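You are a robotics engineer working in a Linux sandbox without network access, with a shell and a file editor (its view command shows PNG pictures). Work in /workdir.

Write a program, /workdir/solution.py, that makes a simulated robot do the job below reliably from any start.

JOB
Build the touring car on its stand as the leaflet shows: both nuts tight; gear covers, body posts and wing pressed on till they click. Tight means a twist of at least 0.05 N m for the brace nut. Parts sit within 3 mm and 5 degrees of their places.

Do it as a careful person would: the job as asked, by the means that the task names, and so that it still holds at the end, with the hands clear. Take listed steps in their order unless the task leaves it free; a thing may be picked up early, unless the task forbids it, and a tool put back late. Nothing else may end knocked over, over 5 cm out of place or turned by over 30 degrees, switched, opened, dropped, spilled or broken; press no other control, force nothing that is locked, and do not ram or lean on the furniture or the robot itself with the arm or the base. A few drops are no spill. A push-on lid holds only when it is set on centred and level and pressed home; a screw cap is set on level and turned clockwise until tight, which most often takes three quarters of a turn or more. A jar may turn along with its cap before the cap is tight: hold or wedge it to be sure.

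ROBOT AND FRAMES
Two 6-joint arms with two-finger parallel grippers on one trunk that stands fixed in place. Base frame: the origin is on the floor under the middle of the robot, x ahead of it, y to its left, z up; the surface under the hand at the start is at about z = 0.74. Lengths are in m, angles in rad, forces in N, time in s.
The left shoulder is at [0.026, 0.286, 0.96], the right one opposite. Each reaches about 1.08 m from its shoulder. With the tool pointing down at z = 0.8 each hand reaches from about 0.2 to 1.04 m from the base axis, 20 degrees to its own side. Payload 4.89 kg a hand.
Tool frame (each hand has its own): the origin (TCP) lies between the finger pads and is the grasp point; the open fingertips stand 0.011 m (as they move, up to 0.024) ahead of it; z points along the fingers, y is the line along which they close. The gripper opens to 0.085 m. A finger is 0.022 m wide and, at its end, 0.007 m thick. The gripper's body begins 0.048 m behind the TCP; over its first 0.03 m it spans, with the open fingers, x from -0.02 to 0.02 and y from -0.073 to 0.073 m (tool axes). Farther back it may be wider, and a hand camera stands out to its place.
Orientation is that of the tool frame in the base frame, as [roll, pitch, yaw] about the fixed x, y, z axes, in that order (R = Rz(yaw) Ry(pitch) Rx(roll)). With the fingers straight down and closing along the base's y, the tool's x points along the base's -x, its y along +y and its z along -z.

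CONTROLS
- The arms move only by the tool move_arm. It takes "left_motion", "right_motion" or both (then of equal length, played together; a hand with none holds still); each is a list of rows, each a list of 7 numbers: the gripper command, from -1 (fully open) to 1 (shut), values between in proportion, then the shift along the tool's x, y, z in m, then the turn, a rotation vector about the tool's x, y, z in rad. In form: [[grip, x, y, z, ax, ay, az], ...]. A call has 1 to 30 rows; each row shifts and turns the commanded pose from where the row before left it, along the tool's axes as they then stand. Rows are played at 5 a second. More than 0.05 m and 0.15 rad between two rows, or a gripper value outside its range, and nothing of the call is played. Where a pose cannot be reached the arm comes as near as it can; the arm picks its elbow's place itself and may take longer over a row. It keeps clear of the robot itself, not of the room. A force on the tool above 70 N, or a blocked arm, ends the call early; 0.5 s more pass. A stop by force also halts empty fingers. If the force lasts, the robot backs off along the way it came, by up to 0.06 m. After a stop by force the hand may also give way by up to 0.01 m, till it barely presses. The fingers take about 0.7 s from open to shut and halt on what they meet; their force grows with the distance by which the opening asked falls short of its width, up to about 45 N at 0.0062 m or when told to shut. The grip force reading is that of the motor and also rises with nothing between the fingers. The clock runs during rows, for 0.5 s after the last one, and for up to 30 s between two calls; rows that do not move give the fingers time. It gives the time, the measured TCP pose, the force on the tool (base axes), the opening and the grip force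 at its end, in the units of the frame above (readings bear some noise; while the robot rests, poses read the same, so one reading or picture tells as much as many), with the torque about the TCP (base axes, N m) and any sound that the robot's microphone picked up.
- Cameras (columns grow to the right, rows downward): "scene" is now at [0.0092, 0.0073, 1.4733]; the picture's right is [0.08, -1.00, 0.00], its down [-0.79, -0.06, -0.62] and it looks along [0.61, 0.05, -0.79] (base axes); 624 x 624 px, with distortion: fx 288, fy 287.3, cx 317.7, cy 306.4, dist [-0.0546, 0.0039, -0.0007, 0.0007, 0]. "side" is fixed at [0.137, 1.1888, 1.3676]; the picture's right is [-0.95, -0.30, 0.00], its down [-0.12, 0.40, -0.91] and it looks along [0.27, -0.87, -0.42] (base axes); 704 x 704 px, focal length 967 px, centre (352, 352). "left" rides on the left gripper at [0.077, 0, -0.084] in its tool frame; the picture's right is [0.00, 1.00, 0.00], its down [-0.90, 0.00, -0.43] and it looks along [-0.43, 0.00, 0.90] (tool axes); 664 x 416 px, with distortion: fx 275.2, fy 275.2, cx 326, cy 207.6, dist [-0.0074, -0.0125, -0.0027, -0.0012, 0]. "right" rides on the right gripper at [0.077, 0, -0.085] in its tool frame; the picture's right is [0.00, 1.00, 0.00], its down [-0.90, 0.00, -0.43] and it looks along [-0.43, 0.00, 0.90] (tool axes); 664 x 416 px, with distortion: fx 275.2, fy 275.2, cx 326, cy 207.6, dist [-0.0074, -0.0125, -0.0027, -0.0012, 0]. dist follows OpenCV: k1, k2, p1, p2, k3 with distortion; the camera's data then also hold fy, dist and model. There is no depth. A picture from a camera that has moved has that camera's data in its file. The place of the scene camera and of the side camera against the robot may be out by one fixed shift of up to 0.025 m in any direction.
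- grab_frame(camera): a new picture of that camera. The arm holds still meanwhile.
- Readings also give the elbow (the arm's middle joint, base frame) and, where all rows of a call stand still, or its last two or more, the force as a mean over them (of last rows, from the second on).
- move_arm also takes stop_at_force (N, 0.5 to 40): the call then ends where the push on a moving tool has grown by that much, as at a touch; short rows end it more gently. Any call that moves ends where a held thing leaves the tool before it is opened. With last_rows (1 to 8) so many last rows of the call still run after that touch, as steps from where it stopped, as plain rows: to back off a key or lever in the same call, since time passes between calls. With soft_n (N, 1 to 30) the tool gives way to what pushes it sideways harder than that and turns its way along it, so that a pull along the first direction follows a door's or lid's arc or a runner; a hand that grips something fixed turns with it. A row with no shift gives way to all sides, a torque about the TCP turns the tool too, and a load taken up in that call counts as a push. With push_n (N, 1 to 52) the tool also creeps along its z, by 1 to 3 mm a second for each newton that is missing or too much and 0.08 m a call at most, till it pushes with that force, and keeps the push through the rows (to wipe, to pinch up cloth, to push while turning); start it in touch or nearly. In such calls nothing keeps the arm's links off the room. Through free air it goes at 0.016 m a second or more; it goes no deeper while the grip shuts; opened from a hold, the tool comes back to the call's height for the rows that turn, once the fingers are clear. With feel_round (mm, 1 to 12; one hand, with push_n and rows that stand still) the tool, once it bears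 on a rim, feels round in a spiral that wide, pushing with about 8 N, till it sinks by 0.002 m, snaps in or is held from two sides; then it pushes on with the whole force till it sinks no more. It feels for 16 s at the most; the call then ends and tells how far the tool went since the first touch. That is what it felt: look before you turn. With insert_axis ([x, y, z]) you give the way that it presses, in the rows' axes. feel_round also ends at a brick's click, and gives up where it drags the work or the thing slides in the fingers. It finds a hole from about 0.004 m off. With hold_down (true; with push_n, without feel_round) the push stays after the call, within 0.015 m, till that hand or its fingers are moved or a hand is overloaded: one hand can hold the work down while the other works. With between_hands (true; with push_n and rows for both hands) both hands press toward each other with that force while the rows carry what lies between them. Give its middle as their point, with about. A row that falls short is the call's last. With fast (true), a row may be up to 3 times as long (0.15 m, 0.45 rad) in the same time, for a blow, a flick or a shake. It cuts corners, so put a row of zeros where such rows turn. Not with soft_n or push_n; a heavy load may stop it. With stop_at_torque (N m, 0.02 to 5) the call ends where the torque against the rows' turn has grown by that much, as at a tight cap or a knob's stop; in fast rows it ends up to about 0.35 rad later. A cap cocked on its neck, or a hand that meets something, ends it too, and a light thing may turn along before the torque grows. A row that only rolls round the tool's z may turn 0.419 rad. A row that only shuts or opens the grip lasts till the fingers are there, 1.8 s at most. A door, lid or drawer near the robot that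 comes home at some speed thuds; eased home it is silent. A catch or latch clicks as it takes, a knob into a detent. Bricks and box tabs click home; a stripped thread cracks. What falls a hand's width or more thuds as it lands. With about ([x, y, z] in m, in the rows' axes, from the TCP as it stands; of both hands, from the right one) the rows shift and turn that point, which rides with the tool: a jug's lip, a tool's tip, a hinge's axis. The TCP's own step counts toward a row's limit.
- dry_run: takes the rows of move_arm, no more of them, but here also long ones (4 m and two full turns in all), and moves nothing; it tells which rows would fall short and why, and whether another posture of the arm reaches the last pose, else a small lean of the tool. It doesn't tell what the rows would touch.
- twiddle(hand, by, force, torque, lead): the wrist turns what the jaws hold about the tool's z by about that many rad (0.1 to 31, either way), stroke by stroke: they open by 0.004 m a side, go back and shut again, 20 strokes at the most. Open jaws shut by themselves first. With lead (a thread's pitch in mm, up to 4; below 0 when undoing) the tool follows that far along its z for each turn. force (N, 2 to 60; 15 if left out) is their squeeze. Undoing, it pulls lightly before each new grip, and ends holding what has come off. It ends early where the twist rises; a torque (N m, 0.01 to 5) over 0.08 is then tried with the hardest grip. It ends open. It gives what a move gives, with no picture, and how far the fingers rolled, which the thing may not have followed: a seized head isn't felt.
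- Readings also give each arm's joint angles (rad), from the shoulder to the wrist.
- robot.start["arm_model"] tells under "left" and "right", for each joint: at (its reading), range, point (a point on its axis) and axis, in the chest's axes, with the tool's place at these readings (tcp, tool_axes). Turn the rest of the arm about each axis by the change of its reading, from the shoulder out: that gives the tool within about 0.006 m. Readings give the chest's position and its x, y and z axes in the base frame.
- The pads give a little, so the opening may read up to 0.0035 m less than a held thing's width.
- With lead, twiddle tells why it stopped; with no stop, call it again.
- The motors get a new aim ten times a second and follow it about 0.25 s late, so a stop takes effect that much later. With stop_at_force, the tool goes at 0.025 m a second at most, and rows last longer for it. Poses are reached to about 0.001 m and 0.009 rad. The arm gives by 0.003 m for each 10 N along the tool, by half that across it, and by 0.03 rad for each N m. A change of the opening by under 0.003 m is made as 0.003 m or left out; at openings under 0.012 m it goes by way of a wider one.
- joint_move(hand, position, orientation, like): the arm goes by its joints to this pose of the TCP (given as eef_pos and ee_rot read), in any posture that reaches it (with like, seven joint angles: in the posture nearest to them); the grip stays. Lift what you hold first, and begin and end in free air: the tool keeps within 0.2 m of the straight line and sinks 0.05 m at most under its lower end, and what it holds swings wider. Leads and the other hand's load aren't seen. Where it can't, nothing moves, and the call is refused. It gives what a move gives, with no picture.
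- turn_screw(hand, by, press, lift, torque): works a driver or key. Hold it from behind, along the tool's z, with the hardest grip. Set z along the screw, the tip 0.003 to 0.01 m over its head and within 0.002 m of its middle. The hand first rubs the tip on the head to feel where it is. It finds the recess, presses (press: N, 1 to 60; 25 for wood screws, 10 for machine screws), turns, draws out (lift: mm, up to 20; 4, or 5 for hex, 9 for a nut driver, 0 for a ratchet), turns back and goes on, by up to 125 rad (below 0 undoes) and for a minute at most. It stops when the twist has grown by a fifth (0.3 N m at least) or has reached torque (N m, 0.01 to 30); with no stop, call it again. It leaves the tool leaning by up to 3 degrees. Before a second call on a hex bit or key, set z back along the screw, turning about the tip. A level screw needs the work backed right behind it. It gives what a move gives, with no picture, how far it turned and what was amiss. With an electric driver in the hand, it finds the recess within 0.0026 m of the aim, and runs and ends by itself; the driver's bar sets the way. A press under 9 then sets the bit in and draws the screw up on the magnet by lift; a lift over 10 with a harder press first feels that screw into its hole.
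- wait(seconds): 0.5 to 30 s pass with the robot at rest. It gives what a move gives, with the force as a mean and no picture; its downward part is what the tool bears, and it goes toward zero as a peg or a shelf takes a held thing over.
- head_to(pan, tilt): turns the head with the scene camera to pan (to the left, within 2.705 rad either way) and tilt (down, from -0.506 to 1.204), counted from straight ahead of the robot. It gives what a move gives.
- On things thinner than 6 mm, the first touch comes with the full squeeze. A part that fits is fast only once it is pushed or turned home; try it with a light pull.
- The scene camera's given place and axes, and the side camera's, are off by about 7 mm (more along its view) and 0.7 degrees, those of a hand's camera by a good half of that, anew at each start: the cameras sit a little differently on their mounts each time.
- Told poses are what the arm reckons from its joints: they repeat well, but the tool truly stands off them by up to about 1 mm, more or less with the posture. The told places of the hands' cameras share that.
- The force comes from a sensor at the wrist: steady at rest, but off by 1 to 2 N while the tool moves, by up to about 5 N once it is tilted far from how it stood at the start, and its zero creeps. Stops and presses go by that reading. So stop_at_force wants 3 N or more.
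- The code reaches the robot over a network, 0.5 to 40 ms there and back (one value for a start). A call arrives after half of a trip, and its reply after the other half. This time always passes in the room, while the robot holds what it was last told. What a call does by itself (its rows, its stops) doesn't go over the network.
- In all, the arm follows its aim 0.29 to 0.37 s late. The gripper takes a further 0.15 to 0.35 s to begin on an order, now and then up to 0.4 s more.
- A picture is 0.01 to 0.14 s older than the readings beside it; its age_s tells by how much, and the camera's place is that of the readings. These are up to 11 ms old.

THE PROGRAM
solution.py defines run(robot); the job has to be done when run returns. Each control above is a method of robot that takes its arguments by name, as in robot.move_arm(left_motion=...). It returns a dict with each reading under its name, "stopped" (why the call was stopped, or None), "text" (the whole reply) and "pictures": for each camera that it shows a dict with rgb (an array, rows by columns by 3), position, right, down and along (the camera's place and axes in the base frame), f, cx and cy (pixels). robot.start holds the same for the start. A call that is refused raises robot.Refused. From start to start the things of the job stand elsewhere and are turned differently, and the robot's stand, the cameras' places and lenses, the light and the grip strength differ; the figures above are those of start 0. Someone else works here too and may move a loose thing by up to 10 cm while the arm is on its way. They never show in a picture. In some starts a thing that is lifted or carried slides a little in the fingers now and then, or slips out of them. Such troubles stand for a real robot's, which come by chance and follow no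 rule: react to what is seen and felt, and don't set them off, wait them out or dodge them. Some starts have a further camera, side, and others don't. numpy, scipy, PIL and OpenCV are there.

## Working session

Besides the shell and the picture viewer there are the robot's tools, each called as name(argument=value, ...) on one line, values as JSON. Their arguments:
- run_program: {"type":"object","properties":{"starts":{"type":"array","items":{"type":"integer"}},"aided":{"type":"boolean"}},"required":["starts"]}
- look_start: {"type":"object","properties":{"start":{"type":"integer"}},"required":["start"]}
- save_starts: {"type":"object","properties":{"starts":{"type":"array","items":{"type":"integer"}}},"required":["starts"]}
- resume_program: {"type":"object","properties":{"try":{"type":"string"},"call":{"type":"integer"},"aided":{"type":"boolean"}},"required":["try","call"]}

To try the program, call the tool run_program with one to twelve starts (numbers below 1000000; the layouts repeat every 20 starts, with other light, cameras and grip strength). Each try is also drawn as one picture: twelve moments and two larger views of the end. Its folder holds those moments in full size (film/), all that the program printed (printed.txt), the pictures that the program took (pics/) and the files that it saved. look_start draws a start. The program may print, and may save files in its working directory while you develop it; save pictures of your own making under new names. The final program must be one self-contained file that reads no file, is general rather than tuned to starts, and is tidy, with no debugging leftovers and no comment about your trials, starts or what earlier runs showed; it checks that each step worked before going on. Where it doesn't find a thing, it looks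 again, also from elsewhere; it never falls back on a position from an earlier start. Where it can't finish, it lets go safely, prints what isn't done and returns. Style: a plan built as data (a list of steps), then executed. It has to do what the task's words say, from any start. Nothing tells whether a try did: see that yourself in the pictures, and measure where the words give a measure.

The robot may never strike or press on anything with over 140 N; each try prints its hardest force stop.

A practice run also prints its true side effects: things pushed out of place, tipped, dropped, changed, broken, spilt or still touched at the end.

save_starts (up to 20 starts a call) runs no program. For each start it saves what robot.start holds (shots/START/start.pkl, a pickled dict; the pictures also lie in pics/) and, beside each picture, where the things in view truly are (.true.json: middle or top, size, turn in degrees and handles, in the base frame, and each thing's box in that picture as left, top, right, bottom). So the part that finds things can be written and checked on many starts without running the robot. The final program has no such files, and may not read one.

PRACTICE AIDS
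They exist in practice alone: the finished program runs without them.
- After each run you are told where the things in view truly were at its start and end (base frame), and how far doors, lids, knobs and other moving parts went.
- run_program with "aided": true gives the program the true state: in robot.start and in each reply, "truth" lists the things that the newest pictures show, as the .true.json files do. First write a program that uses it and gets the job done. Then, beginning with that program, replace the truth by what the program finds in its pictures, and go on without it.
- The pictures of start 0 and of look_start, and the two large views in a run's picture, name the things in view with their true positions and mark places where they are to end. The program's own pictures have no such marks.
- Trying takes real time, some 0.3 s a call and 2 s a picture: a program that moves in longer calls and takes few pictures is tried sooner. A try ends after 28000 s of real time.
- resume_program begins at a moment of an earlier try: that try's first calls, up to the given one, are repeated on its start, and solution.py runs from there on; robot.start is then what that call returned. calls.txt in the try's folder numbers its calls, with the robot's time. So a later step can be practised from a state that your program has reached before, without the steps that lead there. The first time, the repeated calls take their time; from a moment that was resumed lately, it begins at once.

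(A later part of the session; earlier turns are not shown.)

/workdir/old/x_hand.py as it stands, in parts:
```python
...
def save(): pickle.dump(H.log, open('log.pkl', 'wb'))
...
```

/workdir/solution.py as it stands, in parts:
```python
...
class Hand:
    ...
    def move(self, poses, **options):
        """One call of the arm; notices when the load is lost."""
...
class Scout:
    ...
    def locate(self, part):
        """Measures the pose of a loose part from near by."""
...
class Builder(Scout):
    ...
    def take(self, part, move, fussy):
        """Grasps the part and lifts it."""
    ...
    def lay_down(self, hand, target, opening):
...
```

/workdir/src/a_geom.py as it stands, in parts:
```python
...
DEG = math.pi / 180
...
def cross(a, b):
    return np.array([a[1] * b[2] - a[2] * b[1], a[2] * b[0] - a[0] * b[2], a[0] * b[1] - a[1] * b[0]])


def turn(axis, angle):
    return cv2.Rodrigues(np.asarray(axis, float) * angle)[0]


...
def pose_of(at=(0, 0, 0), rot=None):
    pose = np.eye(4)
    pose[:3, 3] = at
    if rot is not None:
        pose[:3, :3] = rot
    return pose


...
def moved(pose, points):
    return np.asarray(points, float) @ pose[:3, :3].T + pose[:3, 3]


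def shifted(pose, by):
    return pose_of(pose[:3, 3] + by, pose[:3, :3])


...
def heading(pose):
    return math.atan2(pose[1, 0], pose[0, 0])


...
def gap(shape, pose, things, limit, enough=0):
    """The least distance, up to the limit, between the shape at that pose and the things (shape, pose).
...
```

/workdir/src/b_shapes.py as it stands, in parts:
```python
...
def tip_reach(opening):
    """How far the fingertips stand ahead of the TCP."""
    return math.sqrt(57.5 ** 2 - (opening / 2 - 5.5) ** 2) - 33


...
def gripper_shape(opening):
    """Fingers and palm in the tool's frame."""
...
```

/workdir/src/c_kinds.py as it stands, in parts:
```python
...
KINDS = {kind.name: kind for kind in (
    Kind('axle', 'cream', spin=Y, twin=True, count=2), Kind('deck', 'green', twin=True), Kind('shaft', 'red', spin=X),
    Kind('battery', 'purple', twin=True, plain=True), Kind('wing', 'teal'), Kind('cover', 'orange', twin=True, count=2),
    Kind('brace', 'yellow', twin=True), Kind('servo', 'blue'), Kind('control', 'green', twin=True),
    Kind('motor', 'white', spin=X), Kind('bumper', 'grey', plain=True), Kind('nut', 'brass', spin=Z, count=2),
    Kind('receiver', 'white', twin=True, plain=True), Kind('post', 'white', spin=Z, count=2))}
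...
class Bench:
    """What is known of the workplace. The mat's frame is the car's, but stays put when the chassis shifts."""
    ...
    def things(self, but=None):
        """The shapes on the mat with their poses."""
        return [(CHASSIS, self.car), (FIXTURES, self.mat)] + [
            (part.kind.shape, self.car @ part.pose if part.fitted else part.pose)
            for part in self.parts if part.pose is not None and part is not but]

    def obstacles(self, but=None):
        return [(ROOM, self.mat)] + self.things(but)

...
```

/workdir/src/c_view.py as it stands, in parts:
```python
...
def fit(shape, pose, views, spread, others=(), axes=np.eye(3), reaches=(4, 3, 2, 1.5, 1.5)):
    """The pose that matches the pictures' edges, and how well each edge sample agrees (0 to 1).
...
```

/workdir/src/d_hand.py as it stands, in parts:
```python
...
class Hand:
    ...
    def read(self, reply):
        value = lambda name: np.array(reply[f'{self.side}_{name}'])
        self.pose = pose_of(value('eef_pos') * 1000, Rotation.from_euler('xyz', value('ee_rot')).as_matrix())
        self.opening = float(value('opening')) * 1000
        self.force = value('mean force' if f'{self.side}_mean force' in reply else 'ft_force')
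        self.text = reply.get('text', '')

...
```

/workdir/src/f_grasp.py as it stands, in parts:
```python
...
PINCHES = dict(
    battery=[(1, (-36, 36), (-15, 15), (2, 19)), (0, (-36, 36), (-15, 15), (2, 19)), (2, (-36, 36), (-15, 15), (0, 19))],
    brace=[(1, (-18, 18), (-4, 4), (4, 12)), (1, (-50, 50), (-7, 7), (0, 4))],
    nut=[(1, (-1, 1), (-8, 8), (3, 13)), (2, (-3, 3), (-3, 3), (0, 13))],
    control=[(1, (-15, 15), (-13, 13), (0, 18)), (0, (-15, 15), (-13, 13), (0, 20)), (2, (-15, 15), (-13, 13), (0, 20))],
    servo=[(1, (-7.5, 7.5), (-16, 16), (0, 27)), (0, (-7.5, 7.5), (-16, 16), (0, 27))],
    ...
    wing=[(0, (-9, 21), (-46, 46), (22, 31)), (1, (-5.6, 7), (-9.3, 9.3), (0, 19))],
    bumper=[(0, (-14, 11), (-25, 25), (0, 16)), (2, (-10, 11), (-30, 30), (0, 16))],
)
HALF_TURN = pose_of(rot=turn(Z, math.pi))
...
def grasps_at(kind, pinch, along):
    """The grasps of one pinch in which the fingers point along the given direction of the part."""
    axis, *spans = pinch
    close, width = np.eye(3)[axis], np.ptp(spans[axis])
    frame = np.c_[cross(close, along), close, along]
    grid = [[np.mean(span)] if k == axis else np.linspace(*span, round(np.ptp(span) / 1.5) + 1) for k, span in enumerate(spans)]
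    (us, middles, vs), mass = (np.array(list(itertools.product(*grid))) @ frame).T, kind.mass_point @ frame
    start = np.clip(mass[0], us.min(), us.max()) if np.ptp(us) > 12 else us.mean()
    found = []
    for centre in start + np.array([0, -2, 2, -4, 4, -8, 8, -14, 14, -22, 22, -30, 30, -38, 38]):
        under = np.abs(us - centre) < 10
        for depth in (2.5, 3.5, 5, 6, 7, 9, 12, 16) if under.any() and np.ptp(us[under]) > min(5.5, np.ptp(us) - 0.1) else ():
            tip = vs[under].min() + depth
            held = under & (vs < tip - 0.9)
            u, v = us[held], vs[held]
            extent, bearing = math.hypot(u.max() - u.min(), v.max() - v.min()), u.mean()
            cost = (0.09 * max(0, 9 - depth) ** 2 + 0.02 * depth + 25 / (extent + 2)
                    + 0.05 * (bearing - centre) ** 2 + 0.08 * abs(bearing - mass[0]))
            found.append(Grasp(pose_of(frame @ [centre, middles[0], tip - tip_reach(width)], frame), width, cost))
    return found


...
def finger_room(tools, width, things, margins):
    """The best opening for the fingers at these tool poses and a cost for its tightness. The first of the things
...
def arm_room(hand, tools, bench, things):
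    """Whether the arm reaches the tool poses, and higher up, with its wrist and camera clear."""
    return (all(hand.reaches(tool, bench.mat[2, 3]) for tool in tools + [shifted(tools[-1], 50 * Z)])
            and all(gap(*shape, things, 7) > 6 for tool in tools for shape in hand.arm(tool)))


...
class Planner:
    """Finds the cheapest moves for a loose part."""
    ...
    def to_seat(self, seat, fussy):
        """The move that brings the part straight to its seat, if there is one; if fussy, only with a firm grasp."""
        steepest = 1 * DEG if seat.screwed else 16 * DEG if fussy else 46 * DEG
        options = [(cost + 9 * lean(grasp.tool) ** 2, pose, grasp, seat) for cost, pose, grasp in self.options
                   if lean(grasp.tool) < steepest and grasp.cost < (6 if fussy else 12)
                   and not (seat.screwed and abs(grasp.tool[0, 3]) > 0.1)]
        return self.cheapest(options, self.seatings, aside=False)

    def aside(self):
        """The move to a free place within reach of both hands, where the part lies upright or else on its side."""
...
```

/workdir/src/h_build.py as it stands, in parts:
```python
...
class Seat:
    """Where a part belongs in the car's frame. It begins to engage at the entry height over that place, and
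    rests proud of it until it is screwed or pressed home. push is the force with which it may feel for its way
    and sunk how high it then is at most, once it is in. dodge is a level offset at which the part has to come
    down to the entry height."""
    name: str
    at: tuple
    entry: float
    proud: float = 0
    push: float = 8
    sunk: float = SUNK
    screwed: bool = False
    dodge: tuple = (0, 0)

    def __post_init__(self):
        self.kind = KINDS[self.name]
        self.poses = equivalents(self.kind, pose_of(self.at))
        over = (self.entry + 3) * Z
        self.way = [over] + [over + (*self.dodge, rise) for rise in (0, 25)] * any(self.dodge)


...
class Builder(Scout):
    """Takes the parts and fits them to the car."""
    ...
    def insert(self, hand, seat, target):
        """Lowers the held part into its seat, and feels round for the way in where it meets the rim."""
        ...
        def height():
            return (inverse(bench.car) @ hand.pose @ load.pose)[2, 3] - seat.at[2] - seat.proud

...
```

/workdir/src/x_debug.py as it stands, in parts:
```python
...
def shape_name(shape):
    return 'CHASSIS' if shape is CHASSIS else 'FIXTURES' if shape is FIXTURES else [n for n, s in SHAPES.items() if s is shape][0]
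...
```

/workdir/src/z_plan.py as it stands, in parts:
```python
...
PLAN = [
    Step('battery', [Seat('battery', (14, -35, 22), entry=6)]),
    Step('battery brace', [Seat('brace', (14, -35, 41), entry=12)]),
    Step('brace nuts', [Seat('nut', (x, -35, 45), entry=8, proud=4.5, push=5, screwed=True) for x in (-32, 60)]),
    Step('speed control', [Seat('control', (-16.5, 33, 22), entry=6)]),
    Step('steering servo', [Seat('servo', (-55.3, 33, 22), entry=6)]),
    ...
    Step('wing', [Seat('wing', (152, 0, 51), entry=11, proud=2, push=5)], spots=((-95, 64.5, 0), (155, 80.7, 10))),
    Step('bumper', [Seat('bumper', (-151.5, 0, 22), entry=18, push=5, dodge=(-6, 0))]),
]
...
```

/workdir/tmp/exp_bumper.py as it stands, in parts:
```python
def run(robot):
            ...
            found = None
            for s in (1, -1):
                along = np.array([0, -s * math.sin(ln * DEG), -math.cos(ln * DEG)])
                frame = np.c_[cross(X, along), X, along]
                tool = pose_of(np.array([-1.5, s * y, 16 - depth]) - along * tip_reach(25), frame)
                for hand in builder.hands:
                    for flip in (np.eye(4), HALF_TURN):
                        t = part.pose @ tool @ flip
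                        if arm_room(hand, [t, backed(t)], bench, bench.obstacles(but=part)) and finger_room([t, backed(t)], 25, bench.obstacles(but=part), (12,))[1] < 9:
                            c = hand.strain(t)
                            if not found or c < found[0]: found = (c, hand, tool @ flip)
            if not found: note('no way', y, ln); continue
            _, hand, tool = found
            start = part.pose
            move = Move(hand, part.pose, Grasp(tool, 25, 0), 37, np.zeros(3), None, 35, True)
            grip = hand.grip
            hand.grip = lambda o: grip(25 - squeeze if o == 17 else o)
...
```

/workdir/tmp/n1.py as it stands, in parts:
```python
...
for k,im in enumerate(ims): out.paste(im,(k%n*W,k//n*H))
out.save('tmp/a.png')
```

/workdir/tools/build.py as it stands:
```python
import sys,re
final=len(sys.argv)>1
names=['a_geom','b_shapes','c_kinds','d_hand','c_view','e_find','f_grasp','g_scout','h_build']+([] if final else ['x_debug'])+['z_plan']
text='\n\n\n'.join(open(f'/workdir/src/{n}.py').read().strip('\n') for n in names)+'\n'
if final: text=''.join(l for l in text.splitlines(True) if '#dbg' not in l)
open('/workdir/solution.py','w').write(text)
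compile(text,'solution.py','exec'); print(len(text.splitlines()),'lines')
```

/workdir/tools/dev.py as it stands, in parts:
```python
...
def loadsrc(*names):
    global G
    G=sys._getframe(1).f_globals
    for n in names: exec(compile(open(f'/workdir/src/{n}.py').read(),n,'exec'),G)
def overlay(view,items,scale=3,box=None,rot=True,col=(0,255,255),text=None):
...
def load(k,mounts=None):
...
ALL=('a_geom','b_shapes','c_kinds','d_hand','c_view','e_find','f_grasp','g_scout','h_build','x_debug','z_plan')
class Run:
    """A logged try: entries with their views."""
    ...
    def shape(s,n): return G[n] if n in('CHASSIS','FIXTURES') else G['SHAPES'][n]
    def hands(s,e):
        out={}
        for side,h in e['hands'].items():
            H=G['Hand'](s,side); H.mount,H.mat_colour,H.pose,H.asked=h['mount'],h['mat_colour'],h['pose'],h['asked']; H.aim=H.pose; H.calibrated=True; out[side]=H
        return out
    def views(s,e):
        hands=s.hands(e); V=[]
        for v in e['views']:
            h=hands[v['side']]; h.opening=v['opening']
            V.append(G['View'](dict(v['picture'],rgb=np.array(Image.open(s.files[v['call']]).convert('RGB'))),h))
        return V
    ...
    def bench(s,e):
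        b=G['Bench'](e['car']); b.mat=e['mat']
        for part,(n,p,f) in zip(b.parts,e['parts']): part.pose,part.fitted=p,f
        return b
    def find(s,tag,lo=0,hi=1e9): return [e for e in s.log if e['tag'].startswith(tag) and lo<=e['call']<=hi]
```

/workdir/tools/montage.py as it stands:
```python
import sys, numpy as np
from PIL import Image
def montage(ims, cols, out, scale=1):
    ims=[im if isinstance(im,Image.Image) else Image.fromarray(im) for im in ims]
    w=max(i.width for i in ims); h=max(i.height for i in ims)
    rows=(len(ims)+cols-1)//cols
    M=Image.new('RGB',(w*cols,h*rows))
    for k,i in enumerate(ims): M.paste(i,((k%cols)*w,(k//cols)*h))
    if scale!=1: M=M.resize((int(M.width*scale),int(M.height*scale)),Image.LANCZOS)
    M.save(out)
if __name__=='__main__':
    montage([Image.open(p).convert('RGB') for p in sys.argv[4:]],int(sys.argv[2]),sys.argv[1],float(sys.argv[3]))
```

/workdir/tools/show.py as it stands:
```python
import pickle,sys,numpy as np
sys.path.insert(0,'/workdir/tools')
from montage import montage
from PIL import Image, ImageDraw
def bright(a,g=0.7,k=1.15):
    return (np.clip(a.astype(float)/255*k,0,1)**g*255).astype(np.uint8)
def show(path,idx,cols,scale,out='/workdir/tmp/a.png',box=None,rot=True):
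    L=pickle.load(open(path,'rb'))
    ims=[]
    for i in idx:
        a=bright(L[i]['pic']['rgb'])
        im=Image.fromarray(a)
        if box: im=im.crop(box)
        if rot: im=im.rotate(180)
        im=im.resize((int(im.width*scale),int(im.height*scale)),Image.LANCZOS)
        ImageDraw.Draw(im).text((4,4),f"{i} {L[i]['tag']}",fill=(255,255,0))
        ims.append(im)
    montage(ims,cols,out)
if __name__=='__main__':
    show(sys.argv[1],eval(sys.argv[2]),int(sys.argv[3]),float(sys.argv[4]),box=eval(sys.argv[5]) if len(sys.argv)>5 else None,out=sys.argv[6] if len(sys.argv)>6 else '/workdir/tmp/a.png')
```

```bash
cd /workdir && python - <<'E'
import re
def sub(f,a,b):
    s=open(f).read(); assert s.count(a)==1,(f,a,s.count(a)); open(f,'w').write(s.replace(a,b))
sub('src/f_grasp.py',"steepest = 1 * DEG if seat.screwed else 16 * DEG if fussy else 46 * DEG","steepest = (1 + (seat.lean if fussy or seat.screwed else 45)) * DEG")
sub('src/f_grasp.py',"-14, 14, -22, 22,","-14, 14, -18, 18, -22, 22,")
sub('src/h_build.py',"    screwed: bool = False\n","    screwed: bool = False\n    lean: float = 15\n")
sub('src/h_build.py',"""dodge is a level offset at which the part has to come
    down to the entry height.\"\"\"""","""lean is how far the tool should lean at most, in degrees.
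    dodge is a level offset at which the part has to come down to the entry height.\"\"\"""")
sub('src/z_plan.py',"push=5, screwed=True)","push=5, screwed=True, lean=0)")
sub('src/z_plan.py',"push=5, dodge=(-6, 0))","push=5, lean=30, dodge=(-6, 0))")
E
OMP_NUM_THREADS=1 python tmp/t12.py "[3,7,8,12,2,9]" v 2>&1 | grep -E "^[0-9]+:|bumper"
```

```text
3:
    bumper left aside c3.6 w25+12/10 tip[-1.5 -22.0 4.0] lean 7/0 pull 0 0.8s drop 0.0
    bumper left aside c3.6 w25+12/10 tip[-1.5 -22.0 4.0] lean 0/0 pull 0 0.7s drop 0.0
    bumper left aside c3.6 w25+12/10 tip[-1.5 -22.0 4.0] lean 0/0 pull 0 0.7s drop 0.0
    bumper left aside c3.6 w25+12/10 tip[-1.5 -22.0 4.0] lean 0/0 pull 0 0.8s drop 0.0
    bumper left aside c3.6 w25+12/10 tip[-1.5 -22.0 4.0] lean 0/0 pull 0 2.6s drop 0.0
    bumper left aside c3.6 w25+12/10 tip[-1.5 -22.0 4.0] lean 0/0 pull 0 2.5s drop 0.0 25s
7:
    bumper left aside c3.6 w25+12/10 tip[-1.5 -22.0 4.0] lean 0/0 pull 0 0.7s drop 0.0
    bumper right aside c3.6 w25+12/10 tip[-1.5 -22.0 4.0] lean 0/0 pull 0 0.8s drop 0.0
    bumper right aside c3.6 w25+12/10 tip[-1.5 -22.0 4.0] lean 0/0 pull 0 0.8s drop 0.0
    bumper right aside c3.6 w25+12/10 tip[-1.5 -22.0 4.0] lean 0/0 pull 0 0.8s drop 0.0
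    bumper right aside c3.6 w25+12/10 tip[-1.5 -22.0 4.0] lean 0/0 pull 0 3.7s drop 0.0
    bumper right aside c3.6 w25+12/10 tip[-1.5 -22.0 4.0] lean 0/0 pull 0 3.8s drop 0.0 24s
8:
    bumper left aside c3.6 w25+12/10 tip[-1.5 -22.0 4.0] lean 0/0 pull 0 0.7s drop 0.0
    bumper left aside c3.6 w25+12/10 tip[-1.5 -22.0 4.0] lean 0/0 pull 0 0.8s drop 0.0
    bumper left aside c3.6 w25+12/10 tip[-1.5 -22.0 4.0] lean 0/0 pull 0 0.8s drop 0.0
    bumper left aside c3.6 w25+12/10 tip[-1.5 -22.0 4.0] lean 0/0 pull 0 0.8s drop 0.0
    bumper left aside c3.6 w25+12/10 tip[-1.5 -22.0 4.0] lean 0/0 pull 0 3.0s drop 0.0
    bumper left aside c3.6 w25+12/10 tip[-1.5 -22.0 4.0] lean 0/0 pull 0 3.2s drop 0.0 24s
12:
    bumper left aside c3.9 w25+7/10 tip[-1.5 -22.6 7.3] lean 15/15 pull 0 0.1s drop 0.0
    bumper left aside c3.6 w25+12/10 tip[-1.5 -22.0 4.0] lean 0/0 pull 0 0.9s drop 0.0
    bumper left aside c3.6 w25+12/10 tip[-1.5 -22.0 4.0] lean 0/0 pull 0 0.9s drop 0.0
    bumper left aside c3.6 w25+12/10 tip[-1.5 -22.0 4.0] lean 0/0 pull 0 0.9s drop 0.0
    bumper left aside c3.6 w25+12/10 tip[-1.5 -22.0 4.0] lean 0/0 pull 0 0.9s drop 0.0
    bumper left aside c3.6 w25+12/10 tip[-1.5 -22.0 4.0] lean 0/0 pull 0 3.6s drop 0.0
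    bumper left aside c3.6 w25+12/10 tip[-1.5 -22.0 4.0] lean 0/0 pull 0 3.5s drop 0.0 27s
2:
    bumper left aside c3.6 w25+12/10 tip[-1.5 -22.0 4.0] lean 0/0 pull 0 1.0s drop 0.0
    bumper left aside c3.6 w25+12/10 tip[-1.5 -22.0 4.0] lean 0/0 pull 0 0.9s drop 0.0
    bumper left aside c3.6 w25+12/10 tip[-1.5 -22.0 4.0] lean 0/0 pull 0 0.8s drop 0.0
    bumper left aside c3.6 w25+12/10 tip[-1.5 -22.0 4.0] lean 0/0 pull 0 0.9s drop 0.0
    bumper left aside c3.6 w25+12/10 tip[-1.5 -22.0 4.0] lean 0/0 pull 0 3.3s drop 0.0
    bumper left aside c3.6 w25+12/10 tip[-1.5 -22.0 4.0] lean 0/0 pull 0 3.2s drop 0.0 30s
9:
    bumper left aside c3.6 w25+12/10 tip[-1.5 -22.0 4.0] lean 0/0 pull 0 0.7s drop 0.0
    bumper left aside c3.6 w25+12/10 tip[-1.5 -22.0 4.0] lean 0/0 pull 0 0.8s drop 0.0
    bumper left aside c3.6 w25+12/10 tip[-1.5 -22.0 4.0] lean 0/0 pull 0 0.8s drop 0.0
    bumper left aside c3.6 w25+12/10 tip[-1.5 -22.0 4.0] lean 0/0 pull 0 0.9s drop 0.0
    bumper left aside c3.6 w25+12/10 tip[-1.5 -22.0 4.0] lean 0/0 pull 0 3.0s drop 0.0
    bumper left aside c3.6 w25+12/10 tip[-1.5 -22.0 4.0] lean 0/0 pull 0 3.0s drop 0.0 25s
```

```bash
cd /workdir && cat > tmp/b1.py <<'E'
import sys; sys.path.insert(0,'/workdir/tools')
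from dev import *
loadsrc(*ALL)
PINCHES['bumper']=[(0, (-14, 11), (-32, 32), (0, 16))]
k=8
M=pickle.load(open('data/mounts.pkl','rb'))
D=pickle.load(open(f'data/s{k}.pkl','rb'))
class R: start=D['start']
B=Builder(R); hands=B.hands; B.bench=bench=Bench(M[k]['leftcar']); bench.mat=pose_of(D['C'],turn(Z,-90*DEG))
seats=[s for st in PLAN for s in st.seats]
for s in seats[:-1]:
    p=[p for p in bench.parts if p.kind is s.kind and p.pose is None][0]; p.pose=pose_of(s.at); p.fitted=True
seat=seats[-1]; things=bench.obstacles()
for ln in (-15,0,15,30,45):
  for y in (14,18,20,22,24,26,28,30):
    out=[]
    for depth in (7,9,12):
        s=-1
        along = np.array([0, -s * math.sin(ln * DEG), -math.cos(ln * DEG)])
        frame = np.c_[cross(X, along), X, along]
        tool = pose_of(np.array([-1.5, s * y, 16 - depth]) - along * tip_reach(25), frame)
        tools = [bench.car @ shifted(seat.poses[0], way) @ tool for way in [np.zeros(3), *seat.way]]
        r=finger_room(tools,25,things,(8,4))
        g=[(gap(gripper_shape(29),t,[th],3),shape_name(th[0])) for t in tools for th in things[1:]]
        out.append((round(r[1],1),min(g)[1],round(min(g)[0],1),[arm_room(h,[t@f for t in tools],bench,things) for h in hands[:1] for f in (np.eye(4),HALF_TURN)]))
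    print(ln,y,out)
E
OMP_NUM_THREADS=1 python tmp/b1.py | sed 's/np.float64//g; s/np\.//g'
```

```text
-15 14 [(inf, 'post', (-19.1), [False, True]), (inf, 'post', (-19.2), [False, True]), (inf, 'post', (-19.3), [False, True])]
-15 18 [(inf, 'post', (-19.9), [False, True]), (inf, 'post', (-20.0), [False, True]), (inf, 'post', (-20.0), [False, True])]
-15 20 [(inf, 'post', (-19.7), [False, True]), (inf, 'post', (-19.8), [False, True]), (inf, 'post', (-19.9), [False, True])]
-15 22 [(inf, 'post', (-18.1), [False, True]), (inf, 'post', (-18.7), [False, True]), (inf, 'post', (-19.4), [False, True])]
-15 24 [(inf, 'post', (-16.2), [False, True]), (inf, 'post', (-16.7), [False, True]), (inf, 'post', (-17.5), [False, True])]
-15 26 [(inf, 'post', (-14.6), [False, True]), (inf, 'post', (-15.1), [False, True]), (inf, 'post', (-16.0), [False, True])]
-15 28 [(inf, 'post', (-12.8), [False, True]), (inf, 'post', (-13.3), [False, True]), (inf, 'post', (-14.1), [False, True])]
-15 30 [(inf, 'post', (-10.9), [False, True]), (inf, 'post', (-11.4), [False, True]), (inf, 'post', (-12.2), [False, True])]
0 14 [(inf, 'post', (-12.5), [False, True]), (inf, 'post', (-12.5), [False, True]), (inf, 'post', (-12.5), [False, True])]
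0 18 [(inf, 'post', (-8.5), [False, True]), (inf, 'post', (-8.5), [False, True]), (inf, 'post', (-8.5), [False, True])]
0 20 [(inf, 'cover', (-7.2), [False, True]), (inf, 'cover', (-8.0), [False, True]), (inf, 'cover', (-8.0), [False, True])]
0 22 [(inf, 'cover', (-6.0), [False, True]), (inf, 'cover', (-6.0), [False, True]), (inf, 'cover', (-6.0), [False, True])]
0 24 [(inf, 'cover', (-4.0), [False, True]), (inf, 'cover', (-4.0), [False, True]), (inf, 'cover', (-4.0), [False, True])]
0 26 [(inf, 'cover', (-2.0), [False, True]), (inf, 'cover', (-2.0), [False, True]), (inf, 'cover', (-2.0), [False, True])]
0 28 [(inf, 'cover', (-0.0), [False, True]), (inf, 'cover', (-0.0), [False, True]), (inf, 'deck', (-0.6), [False, True])]
0 30 [((1.4), 'cover', (2.0), [False, True]), ((1.4), 'cover', (2.0), [False, True]), (inf, 'deck', (-0.4), [False, True])]
15 14 [(inf, 'cover', (-6.5), [False, True]), (inf, 'cover', (-6.0), [False, True]), (inf, 'cover', (-5.7), [False, True])]
15 18 [(inf, 'cover', (-5.0), [False, True]), (inf, 'cover', (-5.0), [False, True]), (inf, 'cover', (-4.6), [False, True])]
15 20 [(inf, 'cover', (-3.9), [False, True]), (inf, 'cover', (-3.4), [False, True]), (inf, 'cover', (-2.9), [False, True])]
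15 22 [(inf, 'cover', (-2.0), [False, True]), (inf, 'cover', (-1.5), [False, True]), (inf, 'cover', (-2.5), [False, True])]
15 24 [(inf, 'cover', (-0.1), [False, True]), (inf, 'cover', (-1.0), [False, True]), (inf, 'cover', (-1.5), [False, True])]
15 26 [((3.3), 'cover', (0.8), [False, True]), (inf, 'cover', (-0.1), [False, True]), (inf, 'cover', (-0.1), [False, True])]
15 28 [(inf, 'axle', (-0.5), [False, True]), (inf, 'axle', (-1.0), [False, True]), (inf, 'axle', (-1.6), [False, True])]
15 30 [(inf, 'axle', (-1.2), [False, True]), (inf, 'axle', (-2.5), [False, True]), (inf, 'axle', (-3.4), [False, True])]
30 14 [(inf, 'cover', (-5.0), [False, True]), (inf, 'cover', (-4.3), [False, True]), (inf, 'cover', (-3.6), [False, True])]
30 18 [(inf, 'axle', (-3.1), [False, True]), (inf, 'axle', (-3.8), [False, True]), (inf, 'axle', (-5.1), [False, True])]
30 20 [(inf, 'axle', (-4.5), [False, True]), (inf, 'axle', (-5.3), [False, True]), (inf, 'axle', (-6.4), [False, True])]
30 22 [(inf, 'axle', (-6.0), [False, True]), (inf, 'axle', (-6.6), [False, True]), (inf, 'axle', (-7.7), [False, True])]
30 24 [(inf, 'axle', (-6.9), [False, True]), (inf, 'axle', (-7.8), [False, True]), (inf, 'axle', (-8.7), [False, True])]
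30 26 [(inf, 'axle', (-8.2), [False, True]), (inf, 'axle', (-8.8), [False, True]), (inf, 'axle', (-9.8), [False, True])]
30 28 [(inf, 'axle', (-8.3), [False, True]), (inf, 'axle', (-9.2), [False, True]), (inf, 'axle', (-10.5), [False, True])]
30 30 [(inf, 'axle', (-8.3), [False, True]), (inf, 'axle', (-8.6), [False, True]), (inf, 'axle', (-10.2), [False, True])]
45 14 [(inf, 'axle', (-11.0), [False, True]), (inf, 'axle', (-11.8), [False, True]), (inf, 'axle', (-13.2), [False, True])]
45 18 [(inf, 'axle', (-12.9), [False, True]), (inf, 'axle', (-13.9), [False, True]), (inf, 'axle', (-15.1), [False, True])]
45 20 [(inf, 'axle', (-12.6), [False, True]), (inf, 'axle', (-13.8), [False, True]), (inf, 'axle', (-14.9), [False, True])]
45 22 [(inf, 'axle', (-12.3), [False, True]), (inf, 'axle', (-13.7), [False, True]), (inf, 'axle', (-14.7), [False, True])]
45 24 [(inf, 'axle', (-12.7), [False, True]), (inf, 'axle', (-14.1), [False, True]), (inf, 'axle', (-14.8), [False, True])]
45 26 [(inf, 'axle', (-12.3), [False, True]), (inf, 'axle', (-13.8), [False, True]), (inf, 'axle', (-14.8), [False, True])]
45 28 [(inf, 'axle', (-12.3), [False, True]), (inf, 'axle', (-13.7), [False, True]), (inf, 'axle', (-14.7), [False, True])]
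45 30 [(inf, 'axle', (-12.7), [False, True]), (inf, 'axle', (-14.1), [False, True]), (inf, 'axle', (-14.8), [False, True])]
```

```bash
cd /workdir && sed -i 's/bumper=\[(0, (-14, 11), (-25, 25), (0, 16))/bumper=[(0, (-14, 11), (-32, 32), (0, 16))/' src/f_grasp.py && python - <<'E'
s=open('tmp/exp_bumper.py').read()
import re
s=re.sub(r"variants = .*", """variants = [(30, 0, 9, 8), (30, 0, 9, 17), (30, 0, 7, 17), (26, 15, 7, 8), (26, 15, 7, 17), (30, 0, 9, 12), (29, 0, 10, 25)]
    builder.locate(part); move = Planner(bench, builder.hands, part).aside(); builder.take(part, move, False); builder.lay_down(move.hand, move.target, move.release)""", s)
s=s.replace("(12,))[1] < 9","(12, 7))[1] < 12")
open('tmp/exp_bumper.py','w').write(s)
E
python tools/build.py && cat tmp/exp_bumper.py >> solution.py
```

```text
2075 lines
```

run_program(starts=[7,8,1], aided=true)

```text
start 7: the program ran to its end; ended at 605 s after 317 calls; force stops 0; side effects: none; picture: runs/018_start7/film.png
truly, at the start (base frame, m): drive battery middle [0.635, 0.182, 0.757], turned -90.0 degrees; battery brace middle [0.615, 0.078, 0.754], turned -56.0 degrees; receiver middle [0.751, -0.134, 0.756], turned -4.0 degrees; steering servo middle [0.635, -0.099, 0.764], turned -90.0 degrees; speed control middle [0.615, -0.051, 0.758], turned -177.0 degrees; drive motor middle [0.615, -0.175, 0.762], turned -78.0 degrees; wheel axle middle [0.832, 0.133, 0.778], turned -90.0 degrees; wheel axle middle [0.832, -0.351, 0.778], turned -90.0 degrees; drive shaft middle [0.634, -0.376, 0.769], turned -90.0 degrees; top deck middle [0.702, -0.108, 0.762], turned -90.0 degrees; foam bumper middle [0.699, 0.124, 0.756], turned 0.0 degrees; brace nut middle [0.786, 0.232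, 0.754], turned -22.0 degrees; brace nut middle [0.691, -0.441, 0.754], turned 10.0 degrees; gear cover middle [0.85, 0.253, 0.755], turned 51.0 degrees; gear cover middle [0.786, -0.476, 0.754], turned 127.0 degrees; body post middle [0.736, 0.247, 0.754], turned -132.0 degrees
truly, at the end (base frame, m): drive battery middle [0.635, 0.182, 0.757], turned -90.0 degrees; battery brace middle [0.615, 0.078, 0.754], turned -56.0 degrees; receiver middle [0.751, -0.134, 0.756], turned -4.0 degrees; steering servo middle [0.635, -0.099, 0.764], turned -90.0 degrees; speed control middle [0.615, -0.051, 0.758], turned -177.0 degrees; drive motor middle [0.616, -0.174, 0.762], turned -78.0 degrees; wheel axle middle [0.832, 0.133, 0.778], turned -90.0 degrees; wheel axle middle [0.832, -0.351, 0.778], turned -90.0 degrees; drive shaft middle [0.634, -0.376, 0.769], turned -90.0 degrees; top deck middle [0.702, -0.108, 0.762], turned -90.0 degrees; foam bumper middle [0.705, 0.105, 0.756], turned -24.0 degrees; brace nut middle [0.786, 0.232, 0.754], turned -22.0 degrees; brace nut middle [0.691, -0.441, 0.754], turned 10.0 degrees; gear cover middle [0.85, 0.253, 0.755], turned 51.0 degrees; gear cover middle [0.786, -0.476, 0.754], turned 127.0 degrees; body post middle [0.737, 0.248, 0.754], turned -132.0 degrees

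start 8: the program ran to its end; ended at 606 s after 316 calls; force stops 0; side effects: none; picture: runs/018_start8/film.png
truly, at the start (base frame, m): drive battery middle [0.523, 0.293, 0.757], turned 0.0 degrees; battery brace middle [0.509, 0.255, 0.754], turned -179.0 degrees; receiver middle [0.652, 0.121, 0.756], turned -28.0 degrees; steering servo middle [0.538, 0.0, 0.764], turned -143.0 degrees; speed control middle [0.648, 0.191, 0.758], turned 88.0 degrees; drive motor middle [0.534, -0.091, 0.765], turned -90.0 degrees; wheel axle middle [0.732, 0.283, 0.778], turned -90.0 degrees; wheel axle middle [0.732, -0.201, 0.778], turned -90.0 degrees; drive shaft middle [0.534, -0.226, 0.769], turned -90.0 degrees; top deck middle [0.602, 0.042, 0.762], turned -90.0 degrees; foam bumper middle [0.6, 0.274, 0.756], turned 0.0 degrees; brace nut middle [0.518, 0.405, 0.754], turned -108.0 degrees; brace nut middle [0.683, -0.356, 0.746], turned -36.0 degrees; gear cover middle [0.578, 0.382, 0.755], turned -71.0 degrees; gear cover middle [0.649, -0.29, 0.755], turned 135.0 degrees; body post middle [0.826, 0.378, 0.754], turned 50.0 degrees
truly, at the end (base frame, m): drive battery middle [0.523, 0.293, 0.757], turned 0.0 degrees; battery brace middle [0.509, 0.255, 0.754], turned -180.0 degrees; receiver middle [0.652, 0.121, 0.756], turned -28.0 degrees; steering servo middle [0.538, 0.0, 0.764], turned -143.0 degrees; speed control middle [0.648, 0.191, 0.758], turned 88.0 degrees; drive motor middle [0.534, -0.091, 0.765], turned -90.0 degrees; wheel axle middle [0.732, 0.283, 0.778], turned -90.0 degrees; wheel axle middle [0.732, -0.201, 0.778], turned -90.0 degrees; drive shaft middle [0.534, -0.226, 0.769], turned -90.0 degrees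; top deck middle [0.602, 0.042, 0.762], turned -90.0 degrees; foam bumper middle [0.512, 0.094, 0.756], turned -72.0 degrees; brace nut middle [0.518, 0.405, 0.754], turned -108.0 degrees; brace nut middle [0.683, -0.356, 0.746], turned -36.0 degrees; gear cover middle [0.578, 0.382, 0.755], turned -71.0 degrees; gear cover middle [0.649, -0.29, 0.755], turned 135.0 degrees; body post middle [0.826, 0.377, 0.754], turned 50.0 degrees

start 1: the program ran to its end; ended at 602 s after 320 calls; force stops 0; side effects: none; picture: runs/018_start1/film.png
truly, at the start (base frame, m): drive battery middle [0.535, 0.182, 0.757], turned -90.0 degrees; battery brace middle [0.505, 0.079, 0.757], turned 174.0 degrees; receiver middle [0.666, -0.043, 0.756], turned 162.0 degrees; steering servo middle [0.544, -0.116, 0.764], turned 77.0 degrees; speed control middle [0.55, -0.169, 0.758], turned 148.0 degrees; drive motor middle [0.534, -0.241, 0.765], turned -90.0 degrees; wheel axle middle [0.732, 0.133, 0.778], turned -90.0 degrees; wheel axle middle [0.732, -0.351, 0.778], turned -90.0 degrees; drive shaft middle [0.534, -0.376, 0.769], turned -90.0 degrees; top deck middle [0.602, -0.108, 0.762], turned -90.0 degrees; foam bumper middle [0.599, 0.124, 0.756], turned 0.0 degrees; brace nut middle [0.476, 0.129, 0.746], turned -18.0 degrees; brace nut middle [0.598, -0.526, 0.746], turned 50.0 degrees; gear cover middle [0.837, 0.264, 0.751], turned -178.0 degrees; gear cover middle [0.662, -0.484, 0.752], turned -159.0 degrees; body post middle [0.637, 0.246, 0.754], turned 155.0 degrees
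truly, at the end (base frame, m): drive battery middle [0.535, 0.182, 0.757], turned -90.0 degrees; battery brace middle [0.505, 0.079, 0.757], turned 174.0 degrees; receiver middle [0.666, -0.043, 0.756], turned 162.0 degrees; steering servo middle [0.544, -0.116, 0.764], turned 77.0 degrees; speed control middle [0.55, -0.169, 0.758], turned 148.0 degrees; drive motor middle [0.534, -0.241, 0.765], turned -90.0 degrees; wheel axle middle [0.732, 0.133, 0.778], turned -90.0 degrees; wheel axle middle [0.732, -0.351, 0.778], turned -90.0 degrees; drive shaft middle [0.534, -0.376, 0.769], turned -90.0 degrees; top deck middle [0.602, -0.108, 0.762], turned -90.0 degrees; foam bumper middle [0.513, -0.041, 0.756], turned -89.0 degrees; brace nut middle [0.476, 0.129, 0.746], turned -18.0 degrees; brace nut middle [0.598, -0.526, 0.746], turned 50.0 degrees; gear cover middle [0.837, 0.264, 0.751], turned -178.0 degrees; gear cover middle [0.662, -0.485, 0.752], turned -159.0 degrees; body post middle [0.637, 0.246, 0.754], turned 155.0 degrees
```

```bash
cd /workdir; for s in 7 8 1; do echo == $s; grep -E "VARIANT|truth|gripped|no way|trouble" runs/018_start$s/notes.txt; done
```

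```text
== 7
  66   156     gripped 19.6 of 25 off [-0.0 -0.0 -0.0] [-0.1 0.0 0.1] [-0.4 0.2 -1.1]
  84   186 VARIANT 30 0 9 8
  92   202     gripped 19.1 of 25 off [0.2 -0.7 -0.2] [0.1 -0.2 -0.1] [-1.2 0.8 -0.3]
  96   204    truth [1.0 0.9 1.2] 0 -3.83 19.1
 100   212    truth [2.3 1.0 1.2] 0 -3.83 19.1
 119   247 VARIANT 30 0 9 17
 126   262     gripped 15.6 of 25 off [0.0 -0.0 -0.1] [-0.1 0.1 0.1] [-0.7 0.4 -0.4]
 130   265    truth [1.6 1.0 1.7] 1 -2.82 15.6
 134   272    truth [1.4 1.1 1.7] 1 -2.82 15.6
 153   308 VARIANT 30 0 7 17
 160   323     gripped 16.1 of 25 off [-0.5 -0.0 -0.1] [-0.1 0.2 -0.1] [-0.1 0.3 0.5]
 164   326    truth [0.2 1.6 -0.0] 1 -1.39 16.1
 168   333    truth [0.2 1.5 0.8] 1 -1.39 15.6
 187   368 VARIANT 26 15 7 8
 194   384     gripped 19.6 of 25 off [0.3 -0.2 -0.1] [-0.0 -0.0 -0.0] [-0.6 -0.5 -0.7]
 198   387    truth [0.4 0.8 1.7] 1 -1.52 19.6
 202   394    truth [0.8 0.7 1.3] 1 -1.55 19.6
 221   429 VARIANT 26 15 7 17
 228   446     gripped 16.1 of 25 off [-0.6 0.2 0.5] [0.0 -0.1 -0.1] [0.1 -0.1 1.1]
 232   449    truth [2.5 1.2 0.6] 2 -5.23 16.1
 236   456    truth [2.0 0.9 0.4] 2 -5.23 16.1
 255   490 VARIANT 30 0 9 12
 261   505     gripped 17.7 of 25 off [-0.1 -0.0 -0.2] [-0.1 0.2 0.2] [-0.9 0.1 0.0]
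 265   508    truth [1.3 0.8 0.4] 0 -1.70 17.7
 269   515    truth [1.0 0.8 0.6] 0 -1.70 17.7
 288   551 VARIANT 29 0 10 25
 296   568     gripped 15.2 of 25 off [0.7 0.1 -0.1] [-0.1 0.2 0.0] [-0.3 0.2 -0.6]
 300   571    truth [1.7 1.6 0.7] 1 -2.29 15.2
 304   578    truth [1.3 1.7 0.8] 1 -2.30 15.2
== 8
  67   161     gripped 19.2 of 25 off [0.4 0.3 0.4] [0.1 -0.0 -0.0] [0.8 0.3 2.1]
  86   194 VARIANT 30 0 9 8
  93   210     gripped 19.2 of 25 off [0.1 0.1 0.2] [-0.1 0.2 -0.0] [0.2 0.2 0.1]
  97   212    truth [0.5 -0.3 -0.1] 0 1.78 19.2
 101   220    truth [0.4 -0.2 0.1] 0 1.78 19.2
 120   254 VARIANT 30 0 9 17
 127   270     gripped 16.0 of 25 off [-0.1 -0.1 0.4] [-0.1 -0.1 0.0] [0.2 0.0 -0.2]
 131   272    truth [-0.3 -0.9 1.4] 1 4.18 16.0
 135   280    truth [-0.4 -0.7 0.9] 1 4.18 16.0
 154   315 VARIANT 30 0 7 17
 160   329     gripped 16.4 of 25 off [0.1 -0.2 -0.4] [0.2 0.0 -0.1] [-0.0 0.5 -0.1]
 164   331    truth [-0.4 0.1 0.3] 1 1.87 16.4
 168   338    truth [-0.5 -0.7 -0.1] 1 2.87 16.4
 187   373 VARIANT 26 15 7 8
 193   389     gripped 20.8 of 25 off [-0.1 -0.5 0.3] [0.0 -0.1 0.1] [0.6 -0.4 -1.0]
 197   392    truth [-0.6 -0.4 -0.4] 0 1.35 18.8
 201   399    truth [-1.0 -0.6 -0.6] 0 2.28 18.8
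 220   434 VARIANT 26 15 7 17
 227   450     gripped 16.4 of 25 off [-0.0 0.2 -0.7] [0.0 0.2 0.0] [0.1 -0.2 -1.0]
 231   452    truth [-0.2 -0.0 0.5] 1 2.40 16.4
 235   460    truth [0.2 -0.2 0.8] 1 2.40 16.4
 254   494 VARIANT 30 0 9 12
 261   510     gripped 16.8 of 25 off [0.4 -0.1 -0.4] [0.2 -0.1 -0.2] [0.4 -0.0 -0.3]
 265   512    truth [-0.8 -0.4 -0.2] 0 3.00 16.8
 269   519    truth [-0.7 -0.5 0.7] 0 3.00 16.8
 288   554 VARIANT 29 0 10 25
 295   569     gripped 15.6 of 25 off [-0.5 0.3 0.3] [-0.2 -0.1 -0.1] [0.4 -0.1 -0.2]
 299   571    truth [-0.6 -1.4 0.9] 1 4.27 15.6
 303   578    truth [-0.1 -1.1 0.6] 1 4.27 15.6
== 1
  67   154     gripped 19.6 of 25 off [-0.0 -0.3 -0.4] [0.1 -0.0 -0.1] [0.2 0.0 0.6]
  85   191 VARIANT 30 0 9 8
  93   206     gripped 18.9 of 25 off [0.3 0.7 0.1] [0.0 -0.2 0.0] [1.2 -0.3 0.5]
  97   209    truth [-0.8 0.2 0.0] 0 1.21 18.9
 101   216    truth [0.0 0.9 -0.2] 0 1.21 18.9
 120   250 VARIANT 30 0 9 17
 128   267     gripped 16.1 of 25 off [-0.1 0.1 -0.4] [0.1 -0.0 -0.2] [0.6 -0.2 1.0]
 132   269    truth [-1.6 -1.2 0.5] 3 5.58 16.1
 136   276    truth [-1.6 -1.5 0.3] 3 5.58 16.1
 155   311 VARIANT 30 0 7 17
 161   325     gripped 15.6 of 25 off [0.3 -0.3 0.2] [0.1 -0.0 0.2] [-0.0 -0.8 1.4]
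 165   327    truth [1.9 0.8 0.1] 1 -1.93 15.6
 169   334    truth [1.4 0.6 0.9] 1 -1.93 15.6
 188   369 VARIANT 26 15 7 8
 195   384     gripped 19.1 of 25 off [0.6 -0.4 -0.5] [0.0 0.0 0.2] [0.7 0.1 1.1]
 199   387    truth [2.0 -0.1 0.3] 0 -1.23 19.1
 203   394    truth [2.1 0.7 -0.6] 0 -1.23 19.1
 222   430 VARIANT 26 15 7 17
 229   444     gripped 16.3 of 25 off [-0.0 -0.0 0.2] [-0.0 0.1 -0.1] [0.4 -1.1 -0.2]
 233   447    truth [-1.7 -0.5 0.4] 1 2.18 16.3
 237   454    truth [-1.0 -0.5 0.1] 1 2.18 16.3
 256   488 VARIANT 30 0 9 12
 264   505     gripped 17.3 of 25 off [0.4 -0.1 0.4] [0.0 0.2 0.1] [-0.3 -0.1 0.1]
 268   508    truth [1.6 -0.8 0.3] 0 -4.10 17.3
 272   515    truth [1.6 -0.8 0.5] 0 -4.10 17.3
 291   550 VARIANT 29 0 10 25
 299   565     gripped 15.2 of 25 off [0.9 -0.0 0.2] [-0.1 0.1 -0.0] [0.2 0.3 0.7]
 303   568    truth [-1.5 -0.6 -0.7] 0 2.44 15.2
 307   575    truth [-1.3 -0.8 -0.5] 0 2.44 15.2
```

```bash
cd /workdir && cat > tmp/b2.py <<'E'
import sys; sys.path.insert(0,'/workdir/tools')
from dev import *
loadsrc(*ALL)
ims=[]
for name in ('018_start7','018_start8','018_start1'):
    R=Run(name); kind=KINDS['bumper']; shape=kind.shape
    for e in R.find('load bumper')[2:]:
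        v=R.views(e)[0]; b=R.bench(e); taken=e['items'][1][1]; tool=v.hand.pose
        T=[t for t in R.truth[e['call']] if 'bumper' in t['name']][0]
        out=[]
        for spread,reaches in (((0.5,1.2,0.02,1e-3,1e-3,0.04),(6,4,3,2,1.5)),):
            p,w=fit(shape,taken,[v],spread,b.things(),tool[:3,:3],reaches)
            out.append((round((heading(p)-heading(taken))/DEG,1),(moved(p,shape.middle)-moved(taken,shape.middle)).round(1),round(w.mean(),2)))
        print(name,e['call'],'true yaw',round((T['yaw']-heading(taken)/DEG+180)%360-180,1),(np.array(T['centre'])*1000-moved(taken,shape.middle)).round(1),out)
        if len(ims)<6 and e['call']%2: ims.append(overlay(v,[(shape,p)],2,130))
montage(ims,3).save('tmp/a.png') if hasattr(montage(ims,3),'save') else None
E
cat tools/montage.py; OMP_NUM_THREADS=1 python tmp/b2.py | sed 's/np.float64//g; s/array//g'
```

```text
import sys, numpy as np
from PIL import Image
def montage(ims, cols, out, scale=1):
    ims=[im if isinstance(im,Image.Image) else Image.fromarray(im) for im in ims]
    w=max(i.width for i in ims); h=max(i.height for i in ims)
    rows=(len(ims)+cols-1)//cols
    M=Image.new('RGB',(w*cols,h*rows))
    for k,i in enumerate(ims): M.paste(i,((k%cols)*w,(k//cols)*h))
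    if scale!=1: M=M.resize((int(M.width*scale),int(M.height*scale)),Image.LANCZOS)
    M.save(out)
if __name__=='__main__':
    montage([Image.open(p).convert('RGB') for p in sys.argv[4:]],int(sys.argv[2]),sys.argv[1],float(sys.argv[3]))
018_start7 95 true yaw -3.8 [1.  0.9 1.2] [(-1.7, ([-0.7,  0.7,  0. ]), (0.17))]
018_start7 106 true yaw -3.8 [1.6 1.2 0.7] [(-0.8, ([-0.3,  0.3,  0. ]), (0.15))]
018_start7 129 true yaw -2.8 [1.6 1.  1.7] [(-0.7, ([ 1.1,  0.2, -0. ]), (0.14))]
018_start7 140 true yaw -2.8 [1.2 1.4 1.5] [(1.2, ([0.5, 0.5, 0. ]), (0.12))]
018_start7 163 true yaw -1.4 [ 0.2  1.6 -0. ] [(0.5, ([ 0.6,  1.1, -0. ]), (0.15))]
018_start7 174 true yaw -1.4 [0.6 1.8 0.6] [(-0.1, ([ 1.1,  1.1, -0. ]), (0.17))]
018_start7 197 true yaw -1.5 [0.4 0.8 0.7] [(1.3, ([-0.6,  0.7,  0.2]), (0.19))]
018_start7 208 true yaw -1.5 [1.  0.4 1.7] [(0.7, ([0.6, 0.6, 0.2]), (0.19))]
018_start7 231 true yaw -5.2 [2.5 1.2 0.6] [(1.0, ([0.2, 1. , 0.3]), (0.1))]
018_start7 242 true yaw -5.2 [ 2.9  1.1 -0.2] [(1.7, ([0.1, 0.7, 0.2]), (0.09))]
018_start7 264 true yaw -1.7 [1.3 0.8 0.4] [(-0.8, ([ 0.7,  0.5, -0. ]), (0.2))]
018_start7 275 true yaw -2.7 [0.8 1.3 0.6] [(-0.7, ([ 0.9,  0.7, -0. ]), (0.19))]
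018_start7 299 true yaw -2.3 [1.7 1.6 0.7] [(-0.2, ([ 1.3,  0.4, -0. ]), (0.13))]
018_start7 310 true yaw -2.3 [1.7 1.6 0.8] [(-0.6, ([ 1.4,  0.6, -0. ]), (0.16))]
018_start8 96 true yaw 1.8 [ 0.5 -0.3 -0.1] [(0.5, ([-0.4,  0.2, -0. ]), (0.27))]
018_start8 107 true yaw 1.8 [ 0.5 -0.3 -0.2] [(0.5, ([-0.6,  0.1, -0. ]), (0.26))]
018_start8 130 true yaw 4.2 [-0.3 -0.9  1.4] [(2.5, ([-0.9, -0.4,  0. ]), (0.19))]
018_start8 141 true yaw 4.2 [-0.8 -0.7  0.7] [(-1.0, ([-0.7, -0.1,  0. ]), (0.2))]
018_start8 163 true yaw 1.9 [-0.4  0.1  0.3] [(0.4, ([-0.7,  0.1, -0. ]), (0.19))]
018_start8 174 true yaw 2.9 [ 0.5 -0.6  0.5] [(0.8, ([-0.8,  0.1, -0. ]), (0.2))]
018_start8 196 true yaw 2.3 [-0.6 -0.4 -0.4] [(0.5, ([-1.2, -0.1,  0.3]), (0.22))]
018_start8 207 true yaw 2.3 [-0.1  0.  -0.5] [(0.4, ([-1. , -0. ,  0.3]), (0.26))]
018_start8 230 true yaw 2.4 [-0.2 -0.   0.5] [(0.2, ([-0.7, -0.2,  0.2]), (0.2))]
018_start8 241 true yaw 2.5 [ 0.4 -0.3  0.5] [(0.7, ([-0.4, -0.5,  0.1]), (0.23))]
018_start8 264 true yaw 3.0 [-0.8 -0.4 -0.2] [(1.1, ([-1.2, -0.1,  0. ]), (0.22))]
018_start8 275 true yaw 3.1 [-0.8 -0.2  0.5] [(1.3, ([-1.2, -0.4,  0. ]), (0.21))]
018_start8 298 true yaw 4.3 [-0.6 -1.4  0.9] [(-0.7, ([-0.8,  0.1,  0. ]), (0.16))]
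018_start8 309 true yaw 4.3 [ 0.  -1.7  0.8] [(2.4, ([-0.6, -0.7,  0. ]), (0.21))]
018_start1 96 true yaw 1.2 [0.2 0.2 0. ] [(-0.5, ([-0.3,  0.7,  0. ]), (0.28))]
018_start1 107 true yaw 1.2 [-0.2  0.1  0.4] [(-0.5, ([-0.7,  0.5,  0. ]), (0.29))]
018_start1 131 true yaw 5.6 [-1.6 -1.2  0.5] [(-0.4, ([-1.2,  0.1,  0. ]), (0.2))]
018_start1 142 true yaw 5.6 [-1.8 -1.6  0.5] [(-0.3, ([-1.3,  0.1,  0. ]), (0.21))]
018_start1 164 true yaw -1.9 [1.9 0.8 0.1] [(-3.3, ([ 1. ,  0.3, -0. ]), (0.23))]
018_start1 175 true yaw -1.9 [ 2.1 -0.4 -0.1] [(1.3, ([0.4, 1.3, 0. ]), (0.21))]
018_start1 198 true yaw -1.2 [ 2.  -0.1  0.3] [(-1.1, ([ 0.8, -0. ,  0.2]), (0.27))]
018_start1 209 true yaw -1.2 [ 2.2  0.  -0.2] [(-0.9, ([ 0.4, -0.3,  0.1]), (0.27))]
018_start1 232 true yaw 2.2 [-1.7 -0.5  0.4] [(0.4, ([-1.2, -0.5,  0.3]), (0.2))]
018_start1 243 true yaw 2.2 [-0.9 -0.3 -0.3] [(0.5, ([-1. , -0.6,  0.3]), (0.21))]
018_start1 267 true yaw -4.1 [ 1.6 -0.8  0.3] [(-0.8, ([0.9, 0.5, 0. ]), (0.24))]
018_start1 278 true yaw -4.1 [ 1.4 -0.3  0.3] [(-0.2, ([ 1.2, -0.2,  0. ]), (0.19))]
018_start1 302 true yaw 2.4 [-1.5 -0.6 -0.7] [(0.3, ([-1.5, -0.3, -0. ]), (0.2))]
018_start1 313 true yaw 2.4 [-1.6  0.1 -0.3] [(0.7, ([-1.1, -0.4,  0. ]), (0.21))]Traceback (most recent call last):
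  File "/workdir/tmp/b2.py", line 16, in <module>
    montage(ims,3).save('tmp/a.png') if hasattr(montage(ims,3),'save') else None
                                                ~~~~~~~^^^^^^^
TypeError: montage() missing 1 required positional argument: 'out'
```

```bash
cd /workdir && sed -i "s/^montage(ims,3).*/montage(ims,3,'tmp\/a.png')/" tmp/b2.py && OMP_NUM_THREADS=1 python tmp/b2.py >/dev/null && echo ok
```

```text
ok
```

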